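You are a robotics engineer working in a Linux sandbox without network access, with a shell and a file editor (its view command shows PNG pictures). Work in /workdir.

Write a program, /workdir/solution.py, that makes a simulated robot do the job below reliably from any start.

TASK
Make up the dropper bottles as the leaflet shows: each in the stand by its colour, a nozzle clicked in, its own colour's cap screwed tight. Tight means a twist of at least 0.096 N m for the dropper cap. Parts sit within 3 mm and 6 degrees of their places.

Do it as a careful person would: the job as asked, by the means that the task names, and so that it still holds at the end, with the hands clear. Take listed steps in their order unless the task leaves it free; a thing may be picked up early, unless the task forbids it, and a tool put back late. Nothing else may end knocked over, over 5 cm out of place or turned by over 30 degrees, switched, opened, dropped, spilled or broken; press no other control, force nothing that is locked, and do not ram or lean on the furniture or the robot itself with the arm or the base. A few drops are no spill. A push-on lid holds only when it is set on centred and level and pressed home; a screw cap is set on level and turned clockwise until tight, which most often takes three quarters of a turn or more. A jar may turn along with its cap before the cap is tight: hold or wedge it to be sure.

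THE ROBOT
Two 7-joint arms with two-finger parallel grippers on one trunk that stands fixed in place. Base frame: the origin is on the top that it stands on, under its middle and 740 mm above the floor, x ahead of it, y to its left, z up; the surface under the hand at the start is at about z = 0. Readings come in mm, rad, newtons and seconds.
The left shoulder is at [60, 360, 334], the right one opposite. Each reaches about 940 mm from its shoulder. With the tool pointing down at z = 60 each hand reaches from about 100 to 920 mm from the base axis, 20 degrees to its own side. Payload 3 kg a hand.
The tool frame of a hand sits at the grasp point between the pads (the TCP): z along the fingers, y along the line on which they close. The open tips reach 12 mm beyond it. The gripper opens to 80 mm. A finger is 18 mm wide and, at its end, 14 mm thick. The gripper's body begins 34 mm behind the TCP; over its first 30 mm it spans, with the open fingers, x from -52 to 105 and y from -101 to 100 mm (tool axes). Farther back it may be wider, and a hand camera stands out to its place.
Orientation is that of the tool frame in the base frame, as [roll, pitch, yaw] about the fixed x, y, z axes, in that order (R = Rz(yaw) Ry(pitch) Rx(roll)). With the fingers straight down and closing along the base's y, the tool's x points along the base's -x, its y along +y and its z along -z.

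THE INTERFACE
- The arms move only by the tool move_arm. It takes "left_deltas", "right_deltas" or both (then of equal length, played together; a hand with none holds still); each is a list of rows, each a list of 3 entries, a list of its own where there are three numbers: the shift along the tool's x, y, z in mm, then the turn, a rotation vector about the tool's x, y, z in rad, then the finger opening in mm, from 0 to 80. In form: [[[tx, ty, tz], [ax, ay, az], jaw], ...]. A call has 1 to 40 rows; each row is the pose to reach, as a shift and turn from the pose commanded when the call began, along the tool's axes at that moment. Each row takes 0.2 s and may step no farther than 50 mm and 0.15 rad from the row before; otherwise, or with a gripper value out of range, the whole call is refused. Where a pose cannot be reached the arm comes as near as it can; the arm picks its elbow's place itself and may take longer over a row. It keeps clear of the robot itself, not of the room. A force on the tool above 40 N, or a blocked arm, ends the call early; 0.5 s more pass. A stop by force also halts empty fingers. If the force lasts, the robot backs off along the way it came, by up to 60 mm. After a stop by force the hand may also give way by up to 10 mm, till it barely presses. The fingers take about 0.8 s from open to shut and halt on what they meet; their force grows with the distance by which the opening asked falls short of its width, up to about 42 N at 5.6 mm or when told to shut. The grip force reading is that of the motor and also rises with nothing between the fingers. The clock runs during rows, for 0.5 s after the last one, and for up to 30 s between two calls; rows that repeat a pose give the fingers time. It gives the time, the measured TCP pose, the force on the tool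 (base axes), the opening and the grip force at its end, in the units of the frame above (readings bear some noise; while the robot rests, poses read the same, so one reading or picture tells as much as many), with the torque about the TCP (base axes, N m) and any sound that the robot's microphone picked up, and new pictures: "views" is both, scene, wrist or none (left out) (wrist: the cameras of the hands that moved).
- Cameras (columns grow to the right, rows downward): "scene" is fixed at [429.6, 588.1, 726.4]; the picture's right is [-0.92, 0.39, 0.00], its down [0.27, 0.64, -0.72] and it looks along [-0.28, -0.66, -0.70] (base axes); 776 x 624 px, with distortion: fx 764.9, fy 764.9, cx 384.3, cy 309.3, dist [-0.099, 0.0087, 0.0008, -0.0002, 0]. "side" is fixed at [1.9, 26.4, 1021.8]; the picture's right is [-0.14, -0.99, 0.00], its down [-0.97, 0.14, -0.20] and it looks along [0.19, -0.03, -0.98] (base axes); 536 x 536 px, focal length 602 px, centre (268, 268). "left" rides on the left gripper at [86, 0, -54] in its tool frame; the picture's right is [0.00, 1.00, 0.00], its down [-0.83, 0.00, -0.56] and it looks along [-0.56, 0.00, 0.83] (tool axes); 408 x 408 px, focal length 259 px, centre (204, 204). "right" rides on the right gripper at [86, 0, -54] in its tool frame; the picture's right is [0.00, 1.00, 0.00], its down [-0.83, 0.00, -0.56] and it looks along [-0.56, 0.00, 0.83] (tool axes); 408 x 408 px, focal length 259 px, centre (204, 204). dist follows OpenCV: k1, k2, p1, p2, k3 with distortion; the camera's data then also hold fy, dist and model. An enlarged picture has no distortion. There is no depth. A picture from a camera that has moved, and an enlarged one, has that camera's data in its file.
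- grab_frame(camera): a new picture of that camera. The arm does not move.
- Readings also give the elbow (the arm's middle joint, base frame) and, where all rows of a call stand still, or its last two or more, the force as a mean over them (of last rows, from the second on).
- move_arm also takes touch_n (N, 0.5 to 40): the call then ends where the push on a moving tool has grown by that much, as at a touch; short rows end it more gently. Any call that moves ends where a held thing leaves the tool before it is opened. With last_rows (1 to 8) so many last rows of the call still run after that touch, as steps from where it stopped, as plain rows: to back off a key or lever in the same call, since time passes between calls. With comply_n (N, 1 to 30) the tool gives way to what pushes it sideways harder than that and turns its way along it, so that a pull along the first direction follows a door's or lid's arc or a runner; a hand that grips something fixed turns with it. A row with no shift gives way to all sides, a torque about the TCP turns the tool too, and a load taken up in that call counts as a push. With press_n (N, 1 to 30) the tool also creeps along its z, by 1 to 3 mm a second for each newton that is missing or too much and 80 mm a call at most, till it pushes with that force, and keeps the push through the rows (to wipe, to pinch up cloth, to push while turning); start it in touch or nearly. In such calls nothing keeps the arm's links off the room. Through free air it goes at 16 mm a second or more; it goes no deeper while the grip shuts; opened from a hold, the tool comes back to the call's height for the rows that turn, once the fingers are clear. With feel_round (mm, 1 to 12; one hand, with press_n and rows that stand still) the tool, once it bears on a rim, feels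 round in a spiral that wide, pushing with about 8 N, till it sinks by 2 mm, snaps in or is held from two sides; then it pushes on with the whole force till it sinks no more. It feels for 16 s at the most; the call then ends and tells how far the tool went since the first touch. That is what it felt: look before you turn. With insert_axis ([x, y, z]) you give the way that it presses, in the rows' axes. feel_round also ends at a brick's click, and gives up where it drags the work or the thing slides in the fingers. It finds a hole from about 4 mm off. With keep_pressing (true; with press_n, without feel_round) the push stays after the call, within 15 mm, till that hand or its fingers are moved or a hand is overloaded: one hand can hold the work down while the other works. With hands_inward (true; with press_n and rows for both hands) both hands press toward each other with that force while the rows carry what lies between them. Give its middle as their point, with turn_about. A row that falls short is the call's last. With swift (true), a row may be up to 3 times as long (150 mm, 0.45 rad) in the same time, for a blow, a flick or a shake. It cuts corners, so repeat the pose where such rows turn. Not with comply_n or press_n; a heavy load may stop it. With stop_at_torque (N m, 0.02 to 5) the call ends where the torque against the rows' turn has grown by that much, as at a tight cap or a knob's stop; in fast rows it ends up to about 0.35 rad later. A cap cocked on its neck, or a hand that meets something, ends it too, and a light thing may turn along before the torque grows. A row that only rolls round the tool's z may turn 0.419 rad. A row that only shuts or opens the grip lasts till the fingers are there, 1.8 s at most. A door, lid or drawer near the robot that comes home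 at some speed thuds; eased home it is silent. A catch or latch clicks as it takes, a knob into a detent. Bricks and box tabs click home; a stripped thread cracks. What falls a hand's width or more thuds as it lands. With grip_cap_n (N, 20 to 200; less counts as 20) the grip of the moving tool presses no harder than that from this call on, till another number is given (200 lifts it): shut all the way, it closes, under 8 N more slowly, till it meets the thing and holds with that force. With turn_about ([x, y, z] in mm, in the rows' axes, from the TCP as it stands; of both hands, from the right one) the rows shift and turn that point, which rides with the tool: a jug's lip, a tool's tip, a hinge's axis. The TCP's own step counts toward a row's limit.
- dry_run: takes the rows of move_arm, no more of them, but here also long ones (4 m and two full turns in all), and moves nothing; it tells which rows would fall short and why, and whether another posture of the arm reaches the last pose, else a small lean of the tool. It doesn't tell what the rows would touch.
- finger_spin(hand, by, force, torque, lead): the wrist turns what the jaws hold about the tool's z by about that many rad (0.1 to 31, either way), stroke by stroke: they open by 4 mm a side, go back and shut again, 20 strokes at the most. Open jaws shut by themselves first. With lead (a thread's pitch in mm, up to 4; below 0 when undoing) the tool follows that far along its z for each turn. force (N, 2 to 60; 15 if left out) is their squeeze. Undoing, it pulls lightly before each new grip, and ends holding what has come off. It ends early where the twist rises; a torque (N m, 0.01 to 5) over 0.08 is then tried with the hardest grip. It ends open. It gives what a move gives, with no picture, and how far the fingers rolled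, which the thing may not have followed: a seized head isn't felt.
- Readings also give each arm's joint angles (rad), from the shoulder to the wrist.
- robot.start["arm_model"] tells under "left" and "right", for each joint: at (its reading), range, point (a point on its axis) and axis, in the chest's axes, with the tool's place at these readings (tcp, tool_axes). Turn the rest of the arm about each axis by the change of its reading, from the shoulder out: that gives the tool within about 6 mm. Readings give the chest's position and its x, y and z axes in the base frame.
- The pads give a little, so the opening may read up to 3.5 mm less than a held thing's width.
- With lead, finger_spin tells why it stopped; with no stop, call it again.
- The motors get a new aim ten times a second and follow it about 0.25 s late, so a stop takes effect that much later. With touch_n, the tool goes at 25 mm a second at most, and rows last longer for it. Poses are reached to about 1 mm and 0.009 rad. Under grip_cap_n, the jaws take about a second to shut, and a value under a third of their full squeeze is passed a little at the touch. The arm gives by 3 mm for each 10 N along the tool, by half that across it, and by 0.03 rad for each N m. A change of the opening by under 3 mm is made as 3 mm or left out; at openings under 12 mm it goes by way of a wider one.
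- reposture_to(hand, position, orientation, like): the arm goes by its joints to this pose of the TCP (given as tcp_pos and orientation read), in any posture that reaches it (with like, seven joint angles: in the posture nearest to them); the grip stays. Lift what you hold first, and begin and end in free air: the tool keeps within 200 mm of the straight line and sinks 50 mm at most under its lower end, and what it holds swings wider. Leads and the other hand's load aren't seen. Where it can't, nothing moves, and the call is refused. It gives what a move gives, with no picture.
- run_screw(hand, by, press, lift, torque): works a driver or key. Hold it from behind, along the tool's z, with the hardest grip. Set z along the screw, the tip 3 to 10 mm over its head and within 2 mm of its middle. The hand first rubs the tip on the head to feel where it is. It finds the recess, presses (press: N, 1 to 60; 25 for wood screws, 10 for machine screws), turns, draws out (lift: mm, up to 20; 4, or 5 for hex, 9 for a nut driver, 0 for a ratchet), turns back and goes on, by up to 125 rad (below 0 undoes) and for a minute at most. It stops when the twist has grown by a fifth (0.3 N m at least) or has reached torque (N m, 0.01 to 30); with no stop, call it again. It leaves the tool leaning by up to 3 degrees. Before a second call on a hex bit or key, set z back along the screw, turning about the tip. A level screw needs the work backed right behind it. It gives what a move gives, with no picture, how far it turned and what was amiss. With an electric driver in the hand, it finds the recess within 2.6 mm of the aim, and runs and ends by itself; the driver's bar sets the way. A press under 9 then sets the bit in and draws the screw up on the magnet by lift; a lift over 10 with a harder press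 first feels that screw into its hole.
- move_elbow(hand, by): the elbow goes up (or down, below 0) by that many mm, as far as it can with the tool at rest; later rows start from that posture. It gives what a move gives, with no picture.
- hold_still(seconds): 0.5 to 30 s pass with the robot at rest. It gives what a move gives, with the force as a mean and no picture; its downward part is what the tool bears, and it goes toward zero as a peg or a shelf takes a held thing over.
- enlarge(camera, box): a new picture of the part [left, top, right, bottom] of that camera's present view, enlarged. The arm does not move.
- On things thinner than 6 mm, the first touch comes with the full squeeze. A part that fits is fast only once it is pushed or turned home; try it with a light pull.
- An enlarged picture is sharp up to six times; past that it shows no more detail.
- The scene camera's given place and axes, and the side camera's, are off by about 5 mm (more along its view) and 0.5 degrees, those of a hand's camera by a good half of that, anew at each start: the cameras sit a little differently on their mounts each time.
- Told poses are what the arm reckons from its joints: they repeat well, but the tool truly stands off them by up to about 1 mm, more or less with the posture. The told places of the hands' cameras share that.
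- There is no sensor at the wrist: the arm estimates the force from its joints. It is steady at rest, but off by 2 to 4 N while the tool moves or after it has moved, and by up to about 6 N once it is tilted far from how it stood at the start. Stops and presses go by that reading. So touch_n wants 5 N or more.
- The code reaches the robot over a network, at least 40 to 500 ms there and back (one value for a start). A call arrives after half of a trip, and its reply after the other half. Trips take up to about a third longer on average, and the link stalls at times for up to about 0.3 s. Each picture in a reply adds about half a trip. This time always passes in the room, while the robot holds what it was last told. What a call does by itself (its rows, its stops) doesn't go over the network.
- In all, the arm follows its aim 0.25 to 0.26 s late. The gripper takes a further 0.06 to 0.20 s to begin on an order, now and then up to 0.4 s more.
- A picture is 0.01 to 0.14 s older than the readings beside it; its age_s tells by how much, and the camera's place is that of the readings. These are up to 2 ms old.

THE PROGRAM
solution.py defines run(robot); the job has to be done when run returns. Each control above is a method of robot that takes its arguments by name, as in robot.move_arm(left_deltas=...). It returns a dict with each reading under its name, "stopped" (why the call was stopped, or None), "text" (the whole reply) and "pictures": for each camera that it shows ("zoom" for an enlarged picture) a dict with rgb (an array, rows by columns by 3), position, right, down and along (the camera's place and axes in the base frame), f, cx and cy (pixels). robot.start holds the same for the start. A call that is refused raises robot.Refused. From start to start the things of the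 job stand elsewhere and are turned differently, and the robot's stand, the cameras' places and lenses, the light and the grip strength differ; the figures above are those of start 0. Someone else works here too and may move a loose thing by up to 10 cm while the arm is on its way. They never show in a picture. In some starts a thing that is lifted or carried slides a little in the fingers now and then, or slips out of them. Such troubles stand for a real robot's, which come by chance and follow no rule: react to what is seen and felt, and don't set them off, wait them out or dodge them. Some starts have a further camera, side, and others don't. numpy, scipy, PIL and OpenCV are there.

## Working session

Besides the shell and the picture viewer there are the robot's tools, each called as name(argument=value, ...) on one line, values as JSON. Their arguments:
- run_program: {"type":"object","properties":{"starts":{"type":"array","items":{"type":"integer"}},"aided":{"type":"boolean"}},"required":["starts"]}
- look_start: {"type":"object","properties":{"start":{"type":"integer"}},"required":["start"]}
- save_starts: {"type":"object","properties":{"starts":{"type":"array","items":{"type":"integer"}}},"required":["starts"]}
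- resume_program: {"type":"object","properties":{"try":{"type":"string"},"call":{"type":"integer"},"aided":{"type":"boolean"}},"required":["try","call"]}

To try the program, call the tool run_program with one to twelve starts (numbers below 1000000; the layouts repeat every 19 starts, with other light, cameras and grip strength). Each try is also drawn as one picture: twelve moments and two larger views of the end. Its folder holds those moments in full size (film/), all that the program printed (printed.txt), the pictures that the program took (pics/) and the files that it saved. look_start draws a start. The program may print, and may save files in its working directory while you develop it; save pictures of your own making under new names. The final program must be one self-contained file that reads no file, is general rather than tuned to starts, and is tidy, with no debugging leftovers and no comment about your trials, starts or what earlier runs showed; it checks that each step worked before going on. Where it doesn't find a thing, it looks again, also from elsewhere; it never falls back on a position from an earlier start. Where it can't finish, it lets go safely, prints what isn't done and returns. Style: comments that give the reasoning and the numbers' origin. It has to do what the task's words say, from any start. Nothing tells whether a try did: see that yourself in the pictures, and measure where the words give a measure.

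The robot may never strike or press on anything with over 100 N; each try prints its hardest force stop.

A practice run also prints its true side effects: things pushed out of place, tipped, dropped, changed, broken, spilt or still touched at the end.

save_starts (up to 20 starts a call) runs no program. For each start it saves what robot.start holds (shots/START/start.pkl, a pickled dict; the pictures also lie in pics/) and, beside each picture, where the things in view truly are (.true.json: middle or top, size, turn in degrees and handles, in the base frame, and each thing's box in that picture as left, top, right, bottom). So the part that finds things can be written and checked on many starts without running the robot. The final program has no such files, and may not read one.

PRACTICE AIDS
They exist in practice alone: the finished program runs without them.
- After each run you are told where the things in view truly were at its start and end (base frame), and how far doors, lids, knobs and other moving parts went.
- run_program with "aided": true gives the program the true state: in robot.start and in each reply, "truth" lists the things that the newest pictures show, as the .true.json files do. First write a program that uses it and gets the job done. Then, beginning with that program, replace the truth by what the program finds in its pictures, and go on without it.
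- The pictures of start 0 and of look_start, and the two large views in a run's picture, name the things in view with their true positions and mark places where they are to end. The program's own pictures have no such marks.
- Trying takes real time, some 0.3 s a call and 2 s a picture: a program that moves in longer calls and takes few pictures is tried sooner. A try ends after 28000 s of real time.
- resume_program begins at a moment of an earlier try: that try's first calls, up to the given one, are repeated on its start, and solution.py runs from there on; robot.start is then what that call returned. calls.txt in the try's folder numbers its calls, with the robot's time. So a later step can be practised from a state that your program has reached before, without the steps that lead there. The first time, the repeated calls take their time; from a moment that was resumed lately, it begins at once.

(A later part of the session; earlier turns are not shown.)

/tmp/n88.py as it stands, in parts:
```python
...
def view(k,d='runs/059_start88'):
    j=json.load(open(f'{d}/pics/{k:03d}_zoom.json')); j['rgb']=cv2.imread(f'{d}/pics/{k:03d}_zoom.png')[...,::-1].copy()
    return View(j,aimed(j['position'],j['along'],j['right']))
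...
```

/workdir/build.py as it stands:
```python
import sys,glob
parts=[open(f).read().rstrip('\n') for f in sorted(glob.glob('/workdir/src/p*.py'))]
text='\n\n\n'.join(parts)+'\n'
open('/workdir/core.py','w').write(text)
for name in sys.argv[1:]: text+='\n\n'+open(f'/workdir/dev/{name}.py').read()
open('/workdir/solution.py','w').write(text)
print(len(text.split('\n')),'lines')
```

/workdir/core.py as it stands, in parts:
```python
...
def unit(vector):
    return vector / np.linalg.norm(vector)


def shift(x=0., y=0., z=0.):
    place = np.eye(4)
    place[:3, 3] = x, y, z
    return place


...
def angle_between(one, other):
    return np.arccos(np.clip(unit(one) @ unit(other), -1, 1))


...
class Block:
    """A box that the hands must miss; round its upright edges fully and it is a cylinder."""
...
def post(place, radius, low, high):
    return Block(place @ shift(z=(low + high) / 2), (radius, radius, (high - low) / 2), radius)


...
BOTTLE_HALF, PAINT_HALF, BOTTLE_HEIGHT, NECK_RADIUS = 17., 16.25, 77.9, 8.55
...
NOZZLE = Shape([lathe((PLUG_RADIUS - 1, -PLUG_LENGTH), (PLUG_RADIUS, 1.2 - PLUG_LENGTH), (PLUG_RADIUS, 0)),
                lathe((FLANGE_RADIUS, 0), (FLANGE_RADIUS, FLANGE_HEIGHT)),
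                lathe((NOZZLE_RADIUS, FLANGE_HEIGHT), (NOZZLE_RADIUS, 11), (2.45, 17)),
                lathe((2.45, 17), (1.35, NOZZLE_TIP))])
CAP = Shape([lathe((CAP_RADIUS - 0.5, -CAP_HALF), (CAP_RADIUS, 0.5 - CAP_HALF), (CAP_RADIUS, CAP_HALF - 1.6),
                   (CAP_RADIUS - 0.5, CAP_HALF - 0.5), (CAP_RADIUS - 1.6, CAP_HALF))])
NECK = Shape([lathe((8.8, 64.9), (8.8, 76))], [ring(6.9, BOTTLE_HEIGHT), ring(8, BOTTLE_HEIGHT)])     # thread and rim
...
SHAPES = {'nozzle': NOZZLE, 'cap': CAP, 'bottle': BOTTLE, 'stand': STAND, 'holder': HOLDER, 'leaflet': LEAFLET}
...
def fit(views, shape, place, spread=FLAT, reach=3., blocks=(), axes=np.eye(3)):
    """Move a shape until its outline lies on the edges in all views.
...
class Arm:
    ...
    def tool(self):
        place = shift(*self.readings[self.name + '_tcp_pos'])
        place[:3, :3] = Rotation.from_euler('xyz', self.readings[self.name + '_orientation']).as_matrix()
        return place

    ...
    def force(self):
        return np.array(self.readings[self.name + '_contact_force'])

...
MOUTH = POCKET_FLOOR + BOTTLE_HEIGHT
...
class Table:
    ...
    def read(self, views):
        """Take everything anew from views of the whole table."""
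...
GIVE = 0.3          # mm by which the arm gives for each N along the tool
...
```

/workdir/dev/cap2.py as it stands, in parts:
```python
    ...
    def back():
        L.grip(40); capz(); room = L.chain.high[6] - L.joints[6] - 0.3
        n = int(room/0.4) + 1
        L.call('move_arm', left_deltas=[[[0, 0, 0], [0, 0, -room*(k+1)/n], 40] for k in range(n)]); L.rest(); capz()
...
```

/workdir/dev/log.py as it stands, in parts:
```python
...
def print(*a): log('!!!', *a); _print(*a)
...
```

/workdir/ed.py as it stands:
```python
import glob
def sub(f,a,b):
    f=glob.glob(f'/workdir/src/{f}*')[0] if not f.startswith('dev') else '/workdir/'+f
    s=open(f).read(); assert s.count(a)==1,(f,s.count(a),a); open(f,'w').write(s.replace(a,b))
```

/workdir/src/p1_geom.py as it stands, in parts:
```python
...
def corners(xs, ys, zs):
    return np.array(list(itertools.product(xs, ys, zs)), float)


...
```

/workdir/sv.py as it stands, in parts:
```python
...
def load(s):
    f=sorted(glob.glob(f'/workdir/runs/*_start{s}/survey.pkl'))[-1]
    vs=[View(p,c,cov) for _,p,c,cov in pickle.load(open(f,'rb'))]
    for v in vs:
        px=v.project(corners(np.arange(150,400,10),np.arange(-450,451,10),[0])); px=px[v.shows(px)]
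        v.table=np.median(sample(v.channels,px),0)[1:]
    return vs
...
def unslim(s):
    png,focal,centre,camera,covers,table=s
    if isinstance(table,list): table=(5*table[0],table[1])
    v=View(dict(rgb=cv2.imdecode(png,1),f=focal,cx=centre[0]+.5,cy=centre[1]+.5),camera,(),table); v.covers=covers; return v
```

run_program(starts=[88,79,73,87], aided=true)

```text
start 88: the program ran to its end; ended at 1236 s after 1006 calls; force stops 0; side effects: none; picture: runs/060_start88/film.png
truly, at the start (base frame, mm): bottle stand middle [257.0, 141.0, 13.0], turned -175.0 degrees; paint bottle middle [359.0, 273.0, 39.0], turned 120.0 degrees; paint bottle middle [411.0, 148.0, 39.0], turned -79.0 degrees; paint bottle middle [267.0, 267.0, 39.0], turned -159.0 degrees; dropper nozzle middle [106.0, 35.0, 6.0], turned -163.0 degrees; dropper cap middle [415.0, -178.0, 13.0], turned 22.0 degrees; dropper nozzle middle [302.0, 30.0, 26.0], turned -88.0 degrees; dropper cap middle [201.0, -87.0, 13.0], turned -15.0 degrees; dropper nozzle middle [469.0, -21.0, 6.0], turned -3.0 degrees; dropper cap middle [320.0, -99.0, 13.0], turned -95.0 degrees; box lid middle [595.0, 560.0, 147.0], turned -90.0 degrees; storage box middle [595.0, 560.0, 76.0], turned -90.0 degrees; dropper leaflet middle [610.0, 79.0, 133.0], turned -90.0 degrees; paint pot middle [630.0, -370.0, 44.0], turned -93.0 degrees; nozzle holder middle [302.0, 30.0, 8.0], turned -88.0 degrees
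truly, at the end (base frame, mm): bottle stand middle [257.0, 143.0, 13.0], turned -175.0 degrees; paint bottle middle [322.0, 138.0, 43.0], turned 94.0 degrees; paint bottle middle [258.0, 133.0, 43.0], turned -86.0 degrees; paint bottle middle [195.0, 128.0, 43.0], turned 5.0 degrees; dropper nozzle middle [322.0, 138.0, 92.0], turned -146.0 degrees; dropper cap middle [322.0, 138.0, 90.0], turned 64.0 degrees; dropper nozzle middle [195.0, 128.0, 92.0], turned -68.0 degrees; dropper cap middle [258.0, 133.0, 90.0], turned 64.0 degrees; dropper nozzle middle [258.0, 133.0, 92.0], turned -177.0 degrees; dropper cap middle [195.0, 128.0, 90.0], turned 79.0 degrees
  before right bottle[321, 137, 43]/0 nozzle[321, 136, 105]/0 tool tilt 0.3
  pressed True True bottle[322, 137, 43]/0 nozzle[322, 137, 92]/1 tool tilt 0.5
nozzle red bottle[322, 137, 43]/0 nozzle[322, 137, 92]/0
  before right bottle[257, 132, 43]/0 nozzle[257, 132, 104]/1 tool tilt 0.1
  pressed True True bottle[258, 132, 43]/0 nozzle[258, 134, 92]/4 tool tilt 0.2
nozzle yellow bottle[258, 132, 43]/0 nozzle[258, 133, 92]/3
  before right bottle[194, 127, 43]/0 nozzle[194, 126, 105]/0 tool tilt 0.2
  pressed True True bottle[194, 127, 43]/0 nozzle[194, 127, 92]/0 tool tilt 0.1
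nozzle blue bottle[194, 127, 43]/0 nozzle[194, 127, 92]/0
cap red bottle[322, 137, 43]/0 nozzle[322, 137, 92]/0 cap[322, 137, 90]/0
cap yellow bottle[258, 132, 43]/0 cap[258, 132, 90]/0 nozzle[258, 133, 92]/2
cap blue bottle[195, 128, 43]/0 nozzle[195, 128, 92]/0 cap[195, 128, 90]/0
All three bottles are made up.

start 79: the program ran to its end; ended at 1576 s after 1051 calls; force stops 0; side effects: none; picture: runs/060_start79/film.png
truly, at the start (base frame, mm): bottle stand middle [311.0, 5.0, 13.0], turned -90.0 degrees; paint bottle middle [95.0, 80.0, 39.0], turned -172.0 degrees; paint bottle middle [276.0, 207.0, 39.0], turned 44.0 degrees; paint bottle middle [205.0, 67.0, 39.0], turned 20.0 degrees; dropper nozzle middle [210.0, -149.0, 6.0], turned 144.0 degrees; dropper cap middle [401.0, -243.0, 13.0], turned 9.0 degrees; dropper nozzle middle [285.0, -220.0, 6.0], turned 165.0 degrees; dropper cap middle [190.0, -294.0, 13.0], turned -9.0 degrees; dropper nozzle middle [414.0, 11.0, 6.0], turned 45.0 degrees; dropper cap middle [271.0, -319.0, 13.0], turned 173.0 degrees; dropper leaflet middle [549.0, -19.0, 133.0], turned -89.0 degrees; nozzle holder middle [330.0, -175.0, 8.0], turned -90.0 degrees; box lid middle [595.0, 460.0, 147.0], turned -90.0 degrees; paint pot middle [630.0, -470.0, 44.0], turned -93.0 degrees; storage box middle [595.0, 460.0, 76.0], turned -90.0 degrees; paint pot middle [580.0, -560.0, 44.0], turned -66.0 degrees
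truly, at the end (base frame, mm): bottle stand middle [311.0, 5.0, 13.0], turned -90.0 degrees; paint bottle middle [322.0, 69.0, 43.0], turned -91.0 degrees; paint bottle middle [322.0, 5.0, 43.0], turned 0.0 degrees; paint bottle middle [322.0, -59.0, 43.0], turned 90.0 degrees; dropper nozzle middle [322.0, 69.0, 92.0], turned -154.0 degrees; dropper cap middle [322.0, 69.0, 90.0], turned -123.0 degrees; dropper nozzle middle [322.0, 5.0, 92.0], turned 176.0 degrees; dropper cap middle [322.0, 5.0, 90.0], turned 61.0 degrees; dropper nozzle middle [322.0, -59.0, 92.0], turned 164.0 degrees; dropper cap middle [322.0, -59.0, 90.0], turned 45.0 degrees
  before right bottle[321, 69, 43]/0 nozzle[321, 70, 103]/0 tool tilt 0.3
  pressed True True bottle[321, 70, 43]/0 nozzle[321, 70, 92]/0 tool tilt 0.5
nozzle red bottle[321, 70, 43]/0 nozzle[321, 70, 92]/0
  before right bottle[320, 5, 43]/0 nozzle[320, 6, 104]/0 tool tilt 0.1
  pressed True True bottle[321, 6, 43]/0 nozzle[321, 6, 92]/1 tool tilt 0.1
nozzle yellow bottle[321, 6, 43]/0 nozzle[321, 6, 92]/1
  before left bottle[320, -58, 43]/0 nozzle[320, -58, 104]/1 tool tilt 0.1
  pressed True True bottle[321, -59, 43]/0 nozzle[321, -60, 92]/3 tool tilt 0.1
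nozzle blue bottle[321, -59, 43]/0 nozzle[321, -60, 92]/2
cap blue bottle[322, -59, 43]/0 nozzle[322, -58, 92]/1 cap[322, -59, 90]/0
cap red bottle[322, 69, 43]/0 nozzle[322, 69, 92]/0 cap[322, 69, 90]/0
cap yellow bottle[322, 5, 43]/0 nozzle[322, 5, 92]/0 cap[322, 5, 90]/0
All three bottles are made up.

start 73: the program ran to its end; ended at 1334 s after 1078 calls; force stops 0; side effects: none; picture: runs/060_start73/film.png
truly, at the start (base frame, mm): bottle stand middle [231.0, 80.0, 13.0], turned -84.0 degrees; paint bottle middle [159.0, 450.0, 39.0], turned 105.0 degrees; paint bottle middle [326.0, 251.0, 39.0], turned 10.0 degrees; paint bottle middle [233.0, 331.0, 39.0], turned 31.0 degrees; dropper nozzle middle [126.0, 5.0, 6.0], turned 64.0 degrees; dropper cap middle [397.0, -151.0, 13.0], turned 138.0 degrees; dropper nozzle middle [304.0, -110.0, 6.0], turned -54.0 degrees; dropper cap middle [150.0, -153.0, 13.0], turned 140.0 degrees; dropper nozzle middle [321.0, -42.0, 6.0], turned 121.0 degrees; dropper cap middle [291.0, -194.0, 13.0], turned -111.0 degrees; dropper leaflet middle [545.0, 122.0, 133.0], turned -86.0 degrees; nozzle holder middle [280.0, -75.0, 8.0], turned -90.0 degrees; box lid middle [545.0, 560.0, 147.0], turned -90.0 degrees; storage box middle [545.0, 560.0, 76.0], turned -90.0 degrees; paint pot middle [580.0, -370.0, 44.0], turned -93.0 degrees
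truly, at the end (base frame, mm): bottle stand middle [231.0, 81.0, 13.0], turned -84.0 degrees; paint bottle middle [234.0, 147.0, 43.0], turned 96.0 degrees; paint bottle middle [241.0, 83.0, 43.0], turned 6.0 degrees; paint bottle middle [249.0, 18.0, 43.0], turned -84.0 degrees; dropper nozzle middle [249.0, 18.0, 92.0], turned 159.0 degrees; dropper cap middle [234.0, 147.0, 90.0], turned 67.0 degrees; dropper nozzle middle [241.0, 83.0, 92.0], turned -84.0 degrees; dropper cap middle [241.0, 83.0, 90.0], turned 63.0 degrees; dropper nozzle middle [233.0, 147.0, 92.0], turned -99.0 degrees; dropper cap middle [249.0, 18.0, 90.0], turned 50.0 degrees
  before right bottle[233, 146, 43]/0 nozzle[232, 146, 103]/0 tool tilt 0.1
  pressed True True bottle[233, 146, 43]/1 nozzle[233, 148, 92]/4 tool tilt 0.3
nozzle red bottle[233, 146, 43]/0 nozzle[233, 146, 92]/3
  before right bottle[240, 82, 43]/0 nozzle[240, 82, 105]/0 tool tilt 0.1
  pressed True True bottle[240, 82, 43]/0 nozzle[240, 82, 92]/0 tool tilt 0.1
nozzle yellow bottle[240, 82, 43]/0 nozzle[240, 82, 92]/0
  before left bottle[247, 18, 43]/0 nozzle[247, 18, 105]/0 tool tilt 0.4
  pressed True True bottle[248, 17, 43]/0 nozzle[248, 17, 92]/2 tool tilt 0.6
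nozzle blue bottle[248, 18, 43]/0 nozzle[248, 17, 92]/2
cap yellow bottle[241, 82, 43]/0 nozzle[241, 82, 92]/0 cap[241, 82, 90]/0
cap red bottle[234, 147, 43]/0 cap[234, 147, 90]/0 nozzle[233, 147, 92]/1
cap blue bottle[249, 18, 43]/0 nozzle[249, 18, 92]/1 cap[249, 18, 90]/0
All three bottles are made up.

start 87: the program ran to its end; ended at 1643 s after 1322 calls; force stops 0; side effects: none; picture: runs/060_start87/film.png
truly, at the start (base frame, mm): bottle stand middle [257.0, -13.0, 13.0], turned 15.0 degrees; paint bottle middle [185.0, 174.0, 39.0], turned 67.0 degrees; paint bottle middle [416.0, 88.0, 39.0], turned 156.0 degrees; paint bottle middle [255.0, 145.0, 39.0], turned -48.0 degrees; dropper nozzle middle [228.0, -269.0, 6.0], turned 69.0 degrees; dropper cap middle [528.0, -289.0, 13.0], turned 120.0 degrees; dropper nozzle middle [392.0, -309.0, 6.0], turned -124.0 degrees; dropper cap middle [174.0, -201.0, 13.0], turned -47.0 degrees; dropper nozzle middle [421.0, -79.0, 6.0], turned 81.0 degrees; dropper cap middle [398.0, -357.0, 13.0], turned -22.0 degrees; dropper leaflet middle [604.0, -15.0, 133.0], turned -93.0 degrees; nozzle holder middle [330.0, -225.0, 8.0], turned -90.0 degrees; box lid middle [595.0, 410.0, 147.0], turned -90.0 degrees; paint pot middle [630.0, -520.0, 44.0], turned -93.0 degrees; paint pot middle [580.0, -610.0, 44.0], turned -66.0 degrees; storage box middle [595.0, 410.0, 76.0], turned -90.0 degrees
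truly, at the end (base frame, mm): bottle stand middle [258.0, -13.0, 13.0], turned 15.0 degrees; paint bottle middle [194.0, -21.0, 43.0], turned 104.0 degrees; paint bottle middle [256.0, -4.0, 43.0], turned -164.0 degrees; paint bottle middle [318.0, 13.0, 43.0], turned -166.0 degrees; dropper nozzle middle [256.0, -4.0, 92.0], turned 89.0 degrees; dropper cap middle [194.0, -21.0, 90.0], turned 180.0 degrees; dropper nozzle middle [318.0, 13.0, 92.0], turned -150.0 degrees; dropper cap middle [256.0, -4.0, 90.0], turned 72.0 degrees; dropper nozzle middle [194.0, -21.0, 92.0], turned 134.0 degrees; dropper cap middle [318.0, 13.0, 90.0], turned -180.0 degrees
the nozzle slipped out of the left hand; looking again
the blue bottle has slid in the right hand; planning anew
  before left bottle[193, -21, 43]/0 nozzle[193, -21, 105]/0 tool tilt 0.1
  pressed True True bottle[194, -21, 43]/0 nozzle[193, -21, 92]/3 tool tilt 0.3
nozzle red bottle[194, -21, 43]/0 nozzle[193, -21, 92]/2
the nozzle slipped out of the left hand; looking again
the left arm fell short by 25 mm and 0.00 rad; looking again
  before left bottle[254, -4, 43]/0 nozzle[254, -4, 105]/1 tool tilt 0.1
  pressed True True bottle[255, -4, 43]/0 nozzle[255, -5, 92]/3 tool tilt 0.3
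nozzle yellow bottle[255, -4, 43]/0 nozzle[255, -5, 92]/3
  before right bottle[316, 12, 43]/0 nozzle[317, 11, 103]/0 tool tilt 0.1
  pressed True True bottle[317, 13, 43]/0 nozzle[317, 13, 92]/0 tool tilt 0.3
nozzle blue bottle[317, 13, 43]/0 nozzle[317, 13, 92]/0
cap red bottle[194, -21, 43]/0 cap[194, -21, 90]/0 nozzle[194, -21, 92]/2
cap yellow bottle[256, -4, 43]/0 nozzle[256, -4, 92]/1 cap[256, -4, 90]/0
cap blue bottle[318, 13, 43]/0 nozzle[318, 13, 92]/0 cap[318, 13, 90]/0
All three bottles are made up.
```

```bash
cd /workdir && timeout 200 python tilts.py 060; for s in 88 73; do awk '/^PRESS/{f=1} f{print} /->/{if(f){f=0; print ""}}' runs/060_start$s/log.txt | cut -c1-150 | sed 's/move_arm 1  //'; done | head -90
```

```text
060_start73 735@244,88:5.2(0.56) 894@238,153:10.6(0.59) 1059@252,23:1.5(0.71)
060_start79 727@320,-59:3.1(0.82) 893@324,71:0.6(0.71)
060_start87 1006@195,-20:1.2(0.69) 1166@256,-5:4.6(0.68) 1305@318,15:1.1(0.70)
060_start88 670@324,138:6.0(0.67) 822@259,133:2.9(0.69) 980@196,128:0.1(0.74)
PRESS t=419 real=460 right
      420.3 r p=[321.1, 136.4, 108.3] F=[-0.5, -0.9, 1.0] Mz=0.12 w=11.0  
      422.1 r p=[321.1, 136.4, 106.0] F=[0.2, -0.4, 1.2] Mz=0.07 w=11.0  
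      423.9 r p=[321.1, 136.3, 104.2] F=[-0.4, -0.3, 1.5] Mz=0.15 w=11.0  
      425.8 r p=[321.3, 136.5, 103.4] F=[-0.9, -0.9, 4.5] Mz=0.14 w=11.0  
      427.6 r p=[321.2, 136.9, 102.4] F=[-1.1, -1.0, 6.6] Mz=0.15 w=11.0  
      429.4 r p=[321.5, 137.2, 102.2] F=[-0.9, -1.7, 10.1] Mz=0.12 w=11.0  
      431.4 r p=[322.1, 137.1, 101.2] F=[-2.4, -2.1, 14.0] Mz=0.15 w=11.0  
      433.3 r p=[322.3, 137.3, 100.7] F=[-2.8, -2.4, 15.5] Mz=0.17 w=11.0  
      435.1 r p=[322.4, 137.8, 100.3] F=[-3.6, -3.7, 18.2] Mz=0.16 w=11.0  
      436.9 r p=[322.1, 138.3, 99.6] F=[-3.4, -5.1, 21.6] Mz=0.12 w=11.0  
      438.8 r p=[321.9, 137.4, 96.2] F=[-1.8, -1.9, 17.5] Mz=0.2 w=11.0  ['heard: snap']
      440.6 r p=[322.3, 138.3, 96.5] F=[-2.7, -5.8, 23.0] Mz=0.21 w=11.0  
      442.4 r p=[322.2, 137.2, 96.2] F=[-1.3, -0.1, 9.0] Mz=0.22 w=11.0  
   -> True

PRESS t=530 real=582 right
      531.1 r p=[257.7, 132.0, 107.6] F=[-1.0, 1.4, 0.8] Mz=0.28 w=11.0  
      532.9 r p=[257.8, 132.2, 105.6] F=[-0.5, 1.0, 1.4] Mz=0.3 w=11.0  
      534.8 r p=[257.7, 132.1, 104.5] F=[-0.7, 0.3, 3.0] Mz=0.25 w=11.0  
      536.6 r p=[257.9, 131.8, 103.5] F=[-0.6, 0.0, 4.9] Mz=0.24 w=11.0  
      538.4 r p=[257.8, 132.3, 102.8] F=[-1.5, -1.6, 9.0] Mz=0.22 w=11.0  
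      540.2 r p=[258.0, 132.5, 101.7] F=[-1.7, -2.2, 11.2] Mz=0.22 w=11.0  
      542.1 r p=[257.8, 133.3, 101.0] F=[-2.4, -2.5, 14.1] Mz=0.23 w=11.0  
      543.9 r p=[258.2, 133.2, 100.3] F=[-2.3, -2.5, 15.8] Mz=0.24 w=11.0  
      545.7 r p=[258.0, 132.9, 98.0] F=[-0.2, -1.8, 14.0] Mz=0.17 w=11.0  ['heard: snap']
      547.5 r p=[258.2, 133.3, 97.3] F=[-2.0, -3.4, 18.7] Mz=0.15 w=11.0  
      549.4 r p=[258.2, 133.6, 97.3] F=[-1.2, -4.2, 21.4] Mz=0.14 w=11.0  
      551.2 r p=[257.9, 133.2, 97.3] F=[0.9, 0.3, 7.5] Mz=0.12 w=11.0  
   -> True

PRESS t=598 real=661 right
      598.7 r p=[194.4, 126.1, 107.8] F=[-0.6, -0.7, 1.3] Mz=0.07 w=11.0  
      600.5 r p=[194.4, 126.0, 105.6] F=[0.0, -0.9, 1.6] Mz=0.01 w=11.0  
      602.4 r p=[194.5, 126.4, 104.0] F=[-0.4, -1.2, 2.2] Mz=0.07 w=11.0  
      604.2 r p=[194.3, 126.5, 103.1] F=[-0.9, -1.8, 5.0] Mz=0.08 w=11.0  
      606.0 r p=[194.4, 126.9, 102.5] F=[-1.0, -2.4, 6.9] Mz=0.05 w=11.0  
      607.8 r p=[194.4, 126.7, 102.0] F=[0.5, -2.6, 9.6] Mz=0.06 w=11.0  
      609.7 r p=[194.3, 127.5, 101.8] F=[0.0, -3.5, 13.0] Mz=0.04 w=11.0  
      611.5 r p=[194.2, 127.6, 101.0] F=[-0.1, -4.5, 16.5] Mz=0.05 w=11.0  
      613.3 r p=[194.6, 127.4, 100.4] F=[-0.8, -4.4, 18.5] Mz=0.08 w=11.0  
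      615.1 r p=[194.6, 127.6, 100.0] F=[-1.0, -5.0, 21.1] Mz=0.1 w=11.0  
      617.0 r p=[194.5, 128.1, 97.3] F=[-1.3, -4.6, 20.4] Mz=0.08 w=11.0  ['heard: snap']
      618.8 r p=[194.7, 127.7, 96.4] F=[-1.6, -4.9, 22.7] Mz=0.04 w=11.0  
      620.6 r p=[194.5, 127.3, 96.2] F=[0.7, 0.3, 6.7] Mz=-0.03 w=11.0  
   -> True

PRESS t=487 real=544 right
      487.9 r p=[232.1, 146.6, 106.9] F=[2.0, 1.0, 2.0] Mz=0.08 w=11.2  
      489.7 r p=[232.3, 146.4, 105.4] F=[1.9, 1.4, 1.6] Mz=0.06 w=11.2  
      491.5 r p=[232.6, 146.7, 104.2] F=[1.8, 0.5, 3.8] Mz=0.08 w=11.2  
      493.4 r p=[232.6, 146.9, 103.2] F=[1.3, 0.0, 6.0] Mz=0.11 w=11.2  
      495.2 r p=[232.6, 147.4, 102.7] F=[1.1, -0.7, 9.2] Mz=0.11 w=11.2  
      497.0 r p=[232.7, 147.5, 102.1] F=[0.6, -1.4, 12.5] Mz=0.08 w=11.2  
      498.8 r p=[232.8, 147.9, 101.5] F=[-0.1, -3.6, 15.9] Mz=0.1 w=11.2  
      500.7 r p=[232.9, 148.1, 101.0] F=[-0.3, -2.7, 17.7] Mz=0.06 w=11.2  
      502.5 r p=[232.6, 148.1, 100.3] F=[-1.9, -4.4, 21.0] Mz=0.13 w=11.2  
      504.3 r p=[232.9, 148.0, 98.0] F=[1.8, -3.8, 19.8] Mz=0.14 w=11.2  ['heard: snap']
      506.1 r p=[232.9, 148.7, 97.2] F=[1.2, -4.8, 23.2] Mz=0.16 w=11.2  
      508.0 r p=[232.7, 147.8, 97.4] F=[2.2, 0.5, 8.4] Mz=0.09 w=11.2  
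   -> True

PRESS t=602 real=670 right
      602.8 r p=[239.6, 83.2, 108.1] F=[-0.6, 1.9, 1.2] Mz=0.13 w=11.2  
      604.6 r p=[239.5, 83.1, 106.1] F=[0.4, 0.4, 1.5] Mz=0.12 w=11.2  
      606.4 r p=[239.8, 83.2, 104.4] F=[0.5, 0.6, 3.0] Mz=0.13 w=11.2  
      608.2 r p=[239.8, 83.0, 103.3] F=[0.6, 0.2, 4.4] Mz=0.08 w=11.2  
      610.1 r p=[239.8, 83.2, 102.4] F=[0.1, -1.1, 9.3] Mz=0.04 w=11.2  
      611.9 r p=[239.5, 83.7, 102.2] F=[1.5, -0.5, 10.8] Mz=0.04 w=11.2  
      613.7 r p=[239.8, 83.5, 100.8] F=[-1.6, 0.0, 13.5] Mz=0.03 w=11.2  
      615.6 r p=[239.7, 84.3, 100.2] F=[-1.5, -0.3, 16.0] Mz=0.05 w=11.2  
      617.4 r p=[239.7, 84.2, 97.2] F=[0.3, 0.8, 14.4] Mz=-0.03 w=11.2  ['heard: snap']
      619.2 r p=[239.6, 84.3, 97.1] F=[1.6, -0.4, 18.9] Mz=-0.03 w=11.2  
      621.0 r p=[240.0, 84.4, 96.6] F=[0.5, -3.1, 23.6] Mz=-0.06 w=11.2  
      622.9 r p=[239.5, 83.6, 96.7] F=[3.1, 1.7, 7.4] Mz=-0.07 w=11.2  
   -> True

PRESS t=708 real=804 left
      708.6 l p=[247.2, 17.6, 108.5] F=[1.6, -0.3, 0.4] Mz=0.08 w=11.2  
      710.4 l p=[247.2, 17.7, 106.6] F=[0.9, 0.1, 1.3] Mz=0.16 w=11.2  
      712.2 l p=[247.0, 17.5, 104.6] F=[1.0, 0.1, 1.8] Mz=0.09 w=11.2  
      714.1 l p=[247.0, 17.4, 103.6] F=[1.0, 0.2, 4.1] Mz=0.14 w=11.2  
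      715.9 l p=[247.3, 17.2, 102.9] F=[0.6, 0.6, 6.7] Mz=0.13 w=11.2  
      717.7 l p=[247.4, 16.7, 102.6] F=[-0.1, 1.2, 10.7] Mz=0.11 w=11.2  
      719.6 l p=[247.4, 17.1, 101.7] F=[-0.5, 1.2, 14.1] Mz=0.07 w=11.2  
      721.4 l p=[247.4, 16.7, 100.7] F=[-1.2, 1.9, 17.4] Mz=0.1 w=11.2  
      723.2 l p=[247.3, 16.7, 100.1] F=[-1.6, 2.7, 20.6] Mz=0.09 w=11.2  
      725.1 l p=[247.5, 16.2, 98.9] F=[1.4, 3.5, 22.4] Mz=0.09 w=11.2  
      726.1 l hold_still  {'seconds': 0.5} p=[247.6, 16.4, 97.0] F=[1.9, 3.0, 17.9] Mz=0.11 w=11.2  ['heard: snap']
      726.9 l p=[247.7, 16.4, 96.9] F=[-1.5, 4.0, 22.7] Mz=0.09 w=11.2  
```

```bash
cd /workdir && cat > /tmp/s60.py <<'E'
from t_mock import *
import re
for d in sorted(x for p in sys.argv[1:] for x in glob.glob(f'runs/{p}*')):
    txt=open(d+'/printed.txt').read()
    true=[(np.array(eval(m[1]),float),int(m[2])) for m in re.finditer(r'^nozzle \w+ .*?bottle(\[.*?\]).*?nozzle\[.*?\]/(\d+)',txt,re.M)]
    for f in sorted(glob.glob(d+'/fit*.pkl')):
        name,kind,vs,start,spread,reach,blocks,axes,place,match=pickle.load(open(f,'rb'))
        if name!='look_at_seat' or kind!='nozzle': continue
        v=unslim(vs[0]); B=[Block(*b) for b in blocks]; over=spread[2]
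        b,t=min(true,key=lambda x:np.linalg.norm(x[0][:2]-place[:2,3])) if true else (place[:3,3],-1)
        row=[]
        for tilt in (0,.02,.05):
            best=0,None
            for z in range(0,over+1,4):
              for ahead in (0,-2,2):
                p,m=fit([v],NOZZLE,shift(*ahead*v.camera[:2,1],z)@start,(*spread[:3],tilt,tilt,0),3,B)
                best=max(best,(m-abs(p[2,3]-start[2,3])/200,p),key=first)
            m,p=best; row.append(f'{m:.2f} {(p[:2,3]-b[:2]).round(1)} z{p[2,3]-MOUTH:.1f} {np.degrees(angle_between(p[:3,2],Z)):.1f}')
        print(d[5:],'over',over,'true',t,'|',' | '.join(row))
E
PYTHONPATH=.:$PYTHONPATH timeout 500 python /tmp/s60.py 060
```

```text
060_start73 over 4 true 3 | 0.82 [-0.1  0.9] z1.3 0.0 | 0.82 [0.  0.9] z1.3 0.5 | 0.86 [0.1 0.7] z1.3 2.1
060_start73 over 4 true 0 | 0.79 [0.1 1.1] z0.9 0.0 | 0.79 [0.1 1.1] z0.9 0.1 | 0.79 [0.1 1. ] z1.0 0.2
060_start73 over 4 true 2 | 0.87 [-0.3 -1.9] z-0.1 0.0 | 0.87 [ 0.  -0.1] z1.4 0.5 | 0.89 [ 0.  -0.2] z1.3 0.8
060_start73 over 0 true 0 | 0.64 [0.1 0.9] z-0.0 0.0 | 0.66 [0.1 0.9] z0.0 0.1 | 0.66 [0.2 1.2] z0.0 1.8
060_start73 over 0 true 3 | 0.62 [-0.2  0.5] z-0.0 0.0 | 0.67 [-0.1  0.5] z0.0 1.3 | 0.69 [-0.   0.4] z0.0 1.5
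060_start73 over 0 true 2 | 0.71 [-0.5  0.1] z-0.0 0.0 | 0.75 [-0.5  0.2] z0.0 0.7 | 0.71 [-0.4  0.4] z0.0 1.6
060_start79 over 4 true 0 | 0.80 [-0.1  1.8] z-0.5 0.0 | 0.80 [ 0.5 -1.1] z2.0 0.2 | 0.80 [-0.1  1.7] z-0.5 0.2
060_start79 over 4 true 1 | 0.67 [-0.1  2.2] z-0.3 0.0 | 0.65 [0.3 0.4] z1.1 0.5 | 0.65 [0.3 0.4] z1.1 1.0
060_start79 over 4 true 2 | 0.83 [ 0.  -0.1] z1.8 0.0 | 0.84 [0.  0.1] z1.8 0.7 | 0.84 [0.1 0.2] z1.7 1.7
060_start79 over 0 true 2 | 0.71 [-0.5 -1.5] z-0.0 0.0 | 0.69 [-0.4 -1.4] z0.0 0.5 | 0.74 [-0.3 -1.1] z0.0 2.2
060_start79 over 0 true 0 | 0.73 [0.5 0.2] z-0.0 0.0 | 0.73 [0.5 0.3] z0.0 0.1 | 0.73 [0.5 0.2] z0.0 0.6
060_start79 over 0 true 1 | 0.70 [-0.4 -0.7] z-0.0 0.0 | 0.67 [-0.4 -0.7] z0.0 0.2 | 0.67 [-0.4 -0.7] z0.0 0.2
060_start87 over 4 true 2 | 0.82 [-1.4 -1.3] z-0.5 0.0 | 0.82 [-1.4 -1.2] z-0.5 0.5 | 0.83 [-1.3 -1.1] z-0.6 1.4
060_start87 over 4 true 3 | 0.85 [-0.6 -2.1] z-0.5 0.0 | 0.87 [-0.7 -2. ] z-0.6 0.6 | 0.88 [-0.6 -1.7] z-0.5 1.9
060_start87 over 4 true 0 | 0.84 [0.6 0.6] z-0.7 0.0 | 0.83 [ 0.9 -0.6] z0.5 0.1 | 0.84 [0.6 0.6] z-0.7 0.1
060_start87 over 0 true 2 | 0.59 [-0.1  0.3] z-0.0 0.0 | 0.65 [-0.1  0.3] z0.0 0.8 | 0.67 [-0.   0.3] z0.0 1.1
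060_start87 over 0 true 3 | 0.63 [ 0.1 -1.7] z-0.0 0.0 | 0.63 [ 0.1 -1.7] z0.0 0.7 | 0.63 [ 0.2 -1.5] z0.0 1.7
060_start87 over 0 true 0 | 0.68 [0.9 0.9] z-0.0 0.0 | 0.68 [0.9 0.9] z0.0 0.0 | 0.68 [0.9 0.9] z0.0 0.0
060_start88 over 4 true 0 | 0.73 [ 0.2 -0.2] z0.6 0.0 | 0.71 [ 0.2 -0.2] z0.6 0.1 | 0.73 [ 0.2 -0.2] z0.6 0.1
060_start88 over 4 true 3 | 0.74 [ 0.5 -0.9] z1.7 0.0 | 0.75 [-0.   0.2] z0.5 0.4 | 0.76 [-0.   0.3] z0.4 0.8
060_start88 over 4 true 0 | 0.71 [ 0.8 -0.1] z0.2 0.0 | 0.70 [0.3 1.4] z-1.2 0.1 | 0.72 [ 0.7 -0.1] z0.3 0.5
060_start88 over 0 true 0 | 0.73 [-0.1  0.3] z-0.0 0.0 | 0.73 [-0.1  0.3] z0.0 0.2 | 0.72 [-0.   0.3] z0.0 0.3
060_start88 over 0 true 3 | 0.58 [-0.1  0.8] z-0.0 0.0 | 0.73 [0.  0.6] z0.0 1.4 | 0.71 [0.  0.5] z0.0 2.0
060_start88 over 0 true 0 | 0.72 [0.9 0.8] z-0.0 0.0 | 0.72 [0.9 0.8] z0.0 0.1 | 0.71 [0.9 0.8] z0.0 0.1
```

```bash
cd /workdir && python - <<'E'
from ed import sub
sub('p7','''        A part that has fallen on the neck may sit there cocked by about 0.3 rad; that has to match better.
        """
        shape = NECK if kind == 'bottle' else SHAPES[kind]
''','''        A part that has fallen on the neck may sit there cocked by about 0.3 rad; that has to match better.
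        A nozzle's plug has play, so even when it is home it may lean by 0.04 rad or so.
        """
        shape, play = NECK if kind == 'bottle' else SHAPES[kind], 0.04 * (kind == 'nozzle')
''')
sub('p7','''            place, match = fit([view], shape, start, (aside, aside, over, tilt, tilt, 0), 3, blocks)
''','''            place, match = fit([view], shape, start, (aside, aside, over, *[max(tilt, play)] * 2, 0), 3, blocks)
''')
sub('p7','''        as the push grows; in the lead-in it has begun to sink by 23 N. The arm tells height to 2 mm.
        """
        idle, arm.sounds, touched = arm.force[2], '', -np.inf
        for _ in range(30):
            stopped = arm.play([shift(z=-2) @ arm.tool])['stopped']
''','''        as the push grows; in the lead-in it has begun to sink by 23 N. The arm tells height to 2 mm.
        Under the push the hand swings 2 mm outward, which would set the nozzle askew, so each step steers it back.
        """
        idle, centre, steered, arm.sounds, touched = arm.force[2], arm.tool[:2, 3], np.zeros(2), '', -np.inf
        for _ in range(30):
            steer = 0.8 * (centre - arm.tool[:2, 3])
            stopped, steered = arm.play([shift(*steer, -2) @ arm.tool])['stopped'], steered + steer
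''')
sub('p7','''        arm.play([shift(z=GIVE * max(push, 0)) @ arm.tool])
        if entered and not home''','''        arm.play([shift(*-steered, GIVE * max(push, 0)) @ arm.tool])
        if entered and not home''')
E
python build.py log tilt; cat > /tmp/n88c.py <<'E'
exec(open('/tmp/n88.py').read().split('ims=[]')[0])
for k in (660,887,981):
    v=view(k)
    for a in (-2,0,2):
        row=[]
        for s in (-2,0,2):
            seat=shift(*a*unit(v.camera[:2,1])+s*v.camera[:2,0],0)@shift(322.6,137.5,MOUTH)
            m,p=max((fit([v],NOZZLE,shift(*ah*v.camera[:2,1],0)@seat,(3,3,0,.04,.04,0),3,[post(seat, NECK_RADIUS, -20, 0)])[::-1] for ah in (0,-2,2)),key=first)
            row.append(f'{m:.2f}@{p[:2,3].round(1)}/{np.degrees(angle_between(p[:3,2],Z)):.1f}')
        print(k,*row)
E
PYTHONPATH=.:$PYTHONPATH timeout 500 python /tmp/n88c.py
```

```text
2325 lines
660 0.68@[322.7 137.1]/4.6 0.69@[322.7 137. ]/4.6 0.58@[325.5 142.7]/2.4
660 0.69@[322.7 137. ]/4.6 0.69@[322.7 137. ]/4.6 0.40@[322.2 136.3]/2.1
660 0.66@[322.7 137. ]/4.7 0.69@[322.7 137. ]/4.6 0.41@[322.3 136.5]/1.1
887 0.71@[322.7 137.6]/3.3 0.70@[322.7 137.5]/3.6 0.54@[325.5 143.3]/2.7
887 0.71@[322.7 137.6]/3.3 0.71@[322.7 137.5]/3.5 0.66@[322.7 137.7]/2.7
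887 0.64@[322.6 137.5]/3.8 0.66@[322.7 137.5]/3.7 0.41@[322.1 136.6]/2.2
981 0.64@[323. 138.]/2.6 0.66@[323. 138.]/2.7 0.61@[322.9 138.1]/2.5
981 0.64@[323.  138.1]/2.6 0.64@[322.9 138. ]/2.7 0.42@[322.8 137.8]/0.8
981 0.63@[322.9 137.8]/3.4 0.63@[322.8 137.8]/3.4 0.42@[322.3 136.9]/3.0
```

```bash
cd /workdir && cat > /tmp/s61.py <<'E'
from t_mock import *
import re
from collections import Counter
N=Counter(); t0=time.time()
for d in sorted(x for p in sys.argv[1:] for x in glob.glob(f'runs/{p}*')):
    for f in sorted(glob.glob(d+'/fit*.pkl')):
        name,kind,vs,start,spread,reach,blocks,axes,place,match=pickle.load(open(f,'rb'))
        if name!='look_at_seat' or spread[2]>4: continue
        shape={'neck':NECK,'nozzle':NOZZLE,'cap':CAP}[kind]
        v=unslim(vs[0]); B=[Block(*b) for b in blocks]; over=spread[2]; tilt=.04*(kind=='nozzle')
        R=[]
        for z in range(0,over+1,4):
          for ahead in (0,-2,2):
            for s in (0,-2,2):
                p,m=fit([v],shape,shift(*v.camera[:2,:2]@(s,ahead),z)@start,(*spread[:3],tilt,tilt,0),3,B)
                R.append((m-abs(p[2,3]-start[2,3])/200,p,s))
        m,p,_=max(R,key=first); m0,p0,_=max((r for r in R if r[2]==0),key=first); N[kind,over]+=1
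        if np.linalg.norm(p[:2,3]-p0[:2,3])>(.5 if over==0 else 2) or np.linalg.norm(p[:2,3]-place[:2,3])>(.6 if over==0 else 3) or m<.55:
            print(f[5:],kind,over,f'old {match:.2f}',(place[:3,3]-start[:3,3]).round(1),f'tilt {m0:.2f}',(p0[:3,3]-start[:3,3]).round(1),f'grid {m:.2f}',(p[:3,3]-start[:3,3]).round(1),flush=True)
print(N,time.time()-t0)
E
(PYTHONPATH=.:$PYTHONPATH timeout 560 python /tmp/s61.py 055 056 > /tmp/a.txt 2>&1 & PYTHONPATH=.:$PYTHONPATH timeout 560 python /tmp/s61.py 060 046 047 > /tmp/b.txt 2>&1; wait); cat /tmp/a.txt /tmp/b.txt
```

```text
055_start61/fit037.pkl nozzle 4 old 0.90 [ 0.9 -1.2  2.9] tilt 0.89 [ 0.8 -1.2  2.8] grid 0.90 [0.3 1.4 0.2]
Counter({('nozzle', 0): 27, ('neck', 4): 24, ('neck', 0): 24, ('nozzle', 4): 24, ('cap', 4): 24}) 27.64608359336853
046_start44/fit016.pkl neck 4 old 0.56 [-2.5 -1.7  3.6] tilt 0.55 [-2.5 -1.7  3.6] grid 0.55 [-2.5 -1.7  3.6]
060_start73/fit026.pkl neck 4 old 0.55 [ 0.7 -3.3  2.9] tilt 0.54 [ 0.7 -3.3  2.9] grid 0.54 [ 0.7 -3.3  2.9]
Counter({('neck', 4): 25, ('neck', 0): 18, ('nozzle', 4): 18, ('nozzle', 0): 12, ('cap', 4): 12}) 21.07935118675232
```

```bash
cd /workdir && python - <<'E'
from ed import sub
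sub('p7','''        starts = [(shift(*ahead * view.camera[:2, 1], z) @ seat, 0)
                  for z in range(0, over + 1, 4) for ahead in (0, -2, 2)]
''','''        starts = [(shift(*view.camera[:2, :2] @ (right, ahead), z) @ seat, 0)
                  for right, ahead, z in corners((0, -2, 2), (0, -2, 2), range(0, over + 1, 4))]
''')
E
grep -n "def corners" -A3 src/p1_geom.py; python build.py log tilt
```

```text
79:def corners(xs, ys, zs):
80-    return np.array(list(itertools.product(xs, ys, zs)), float)
81-
82-
2325 lines
```

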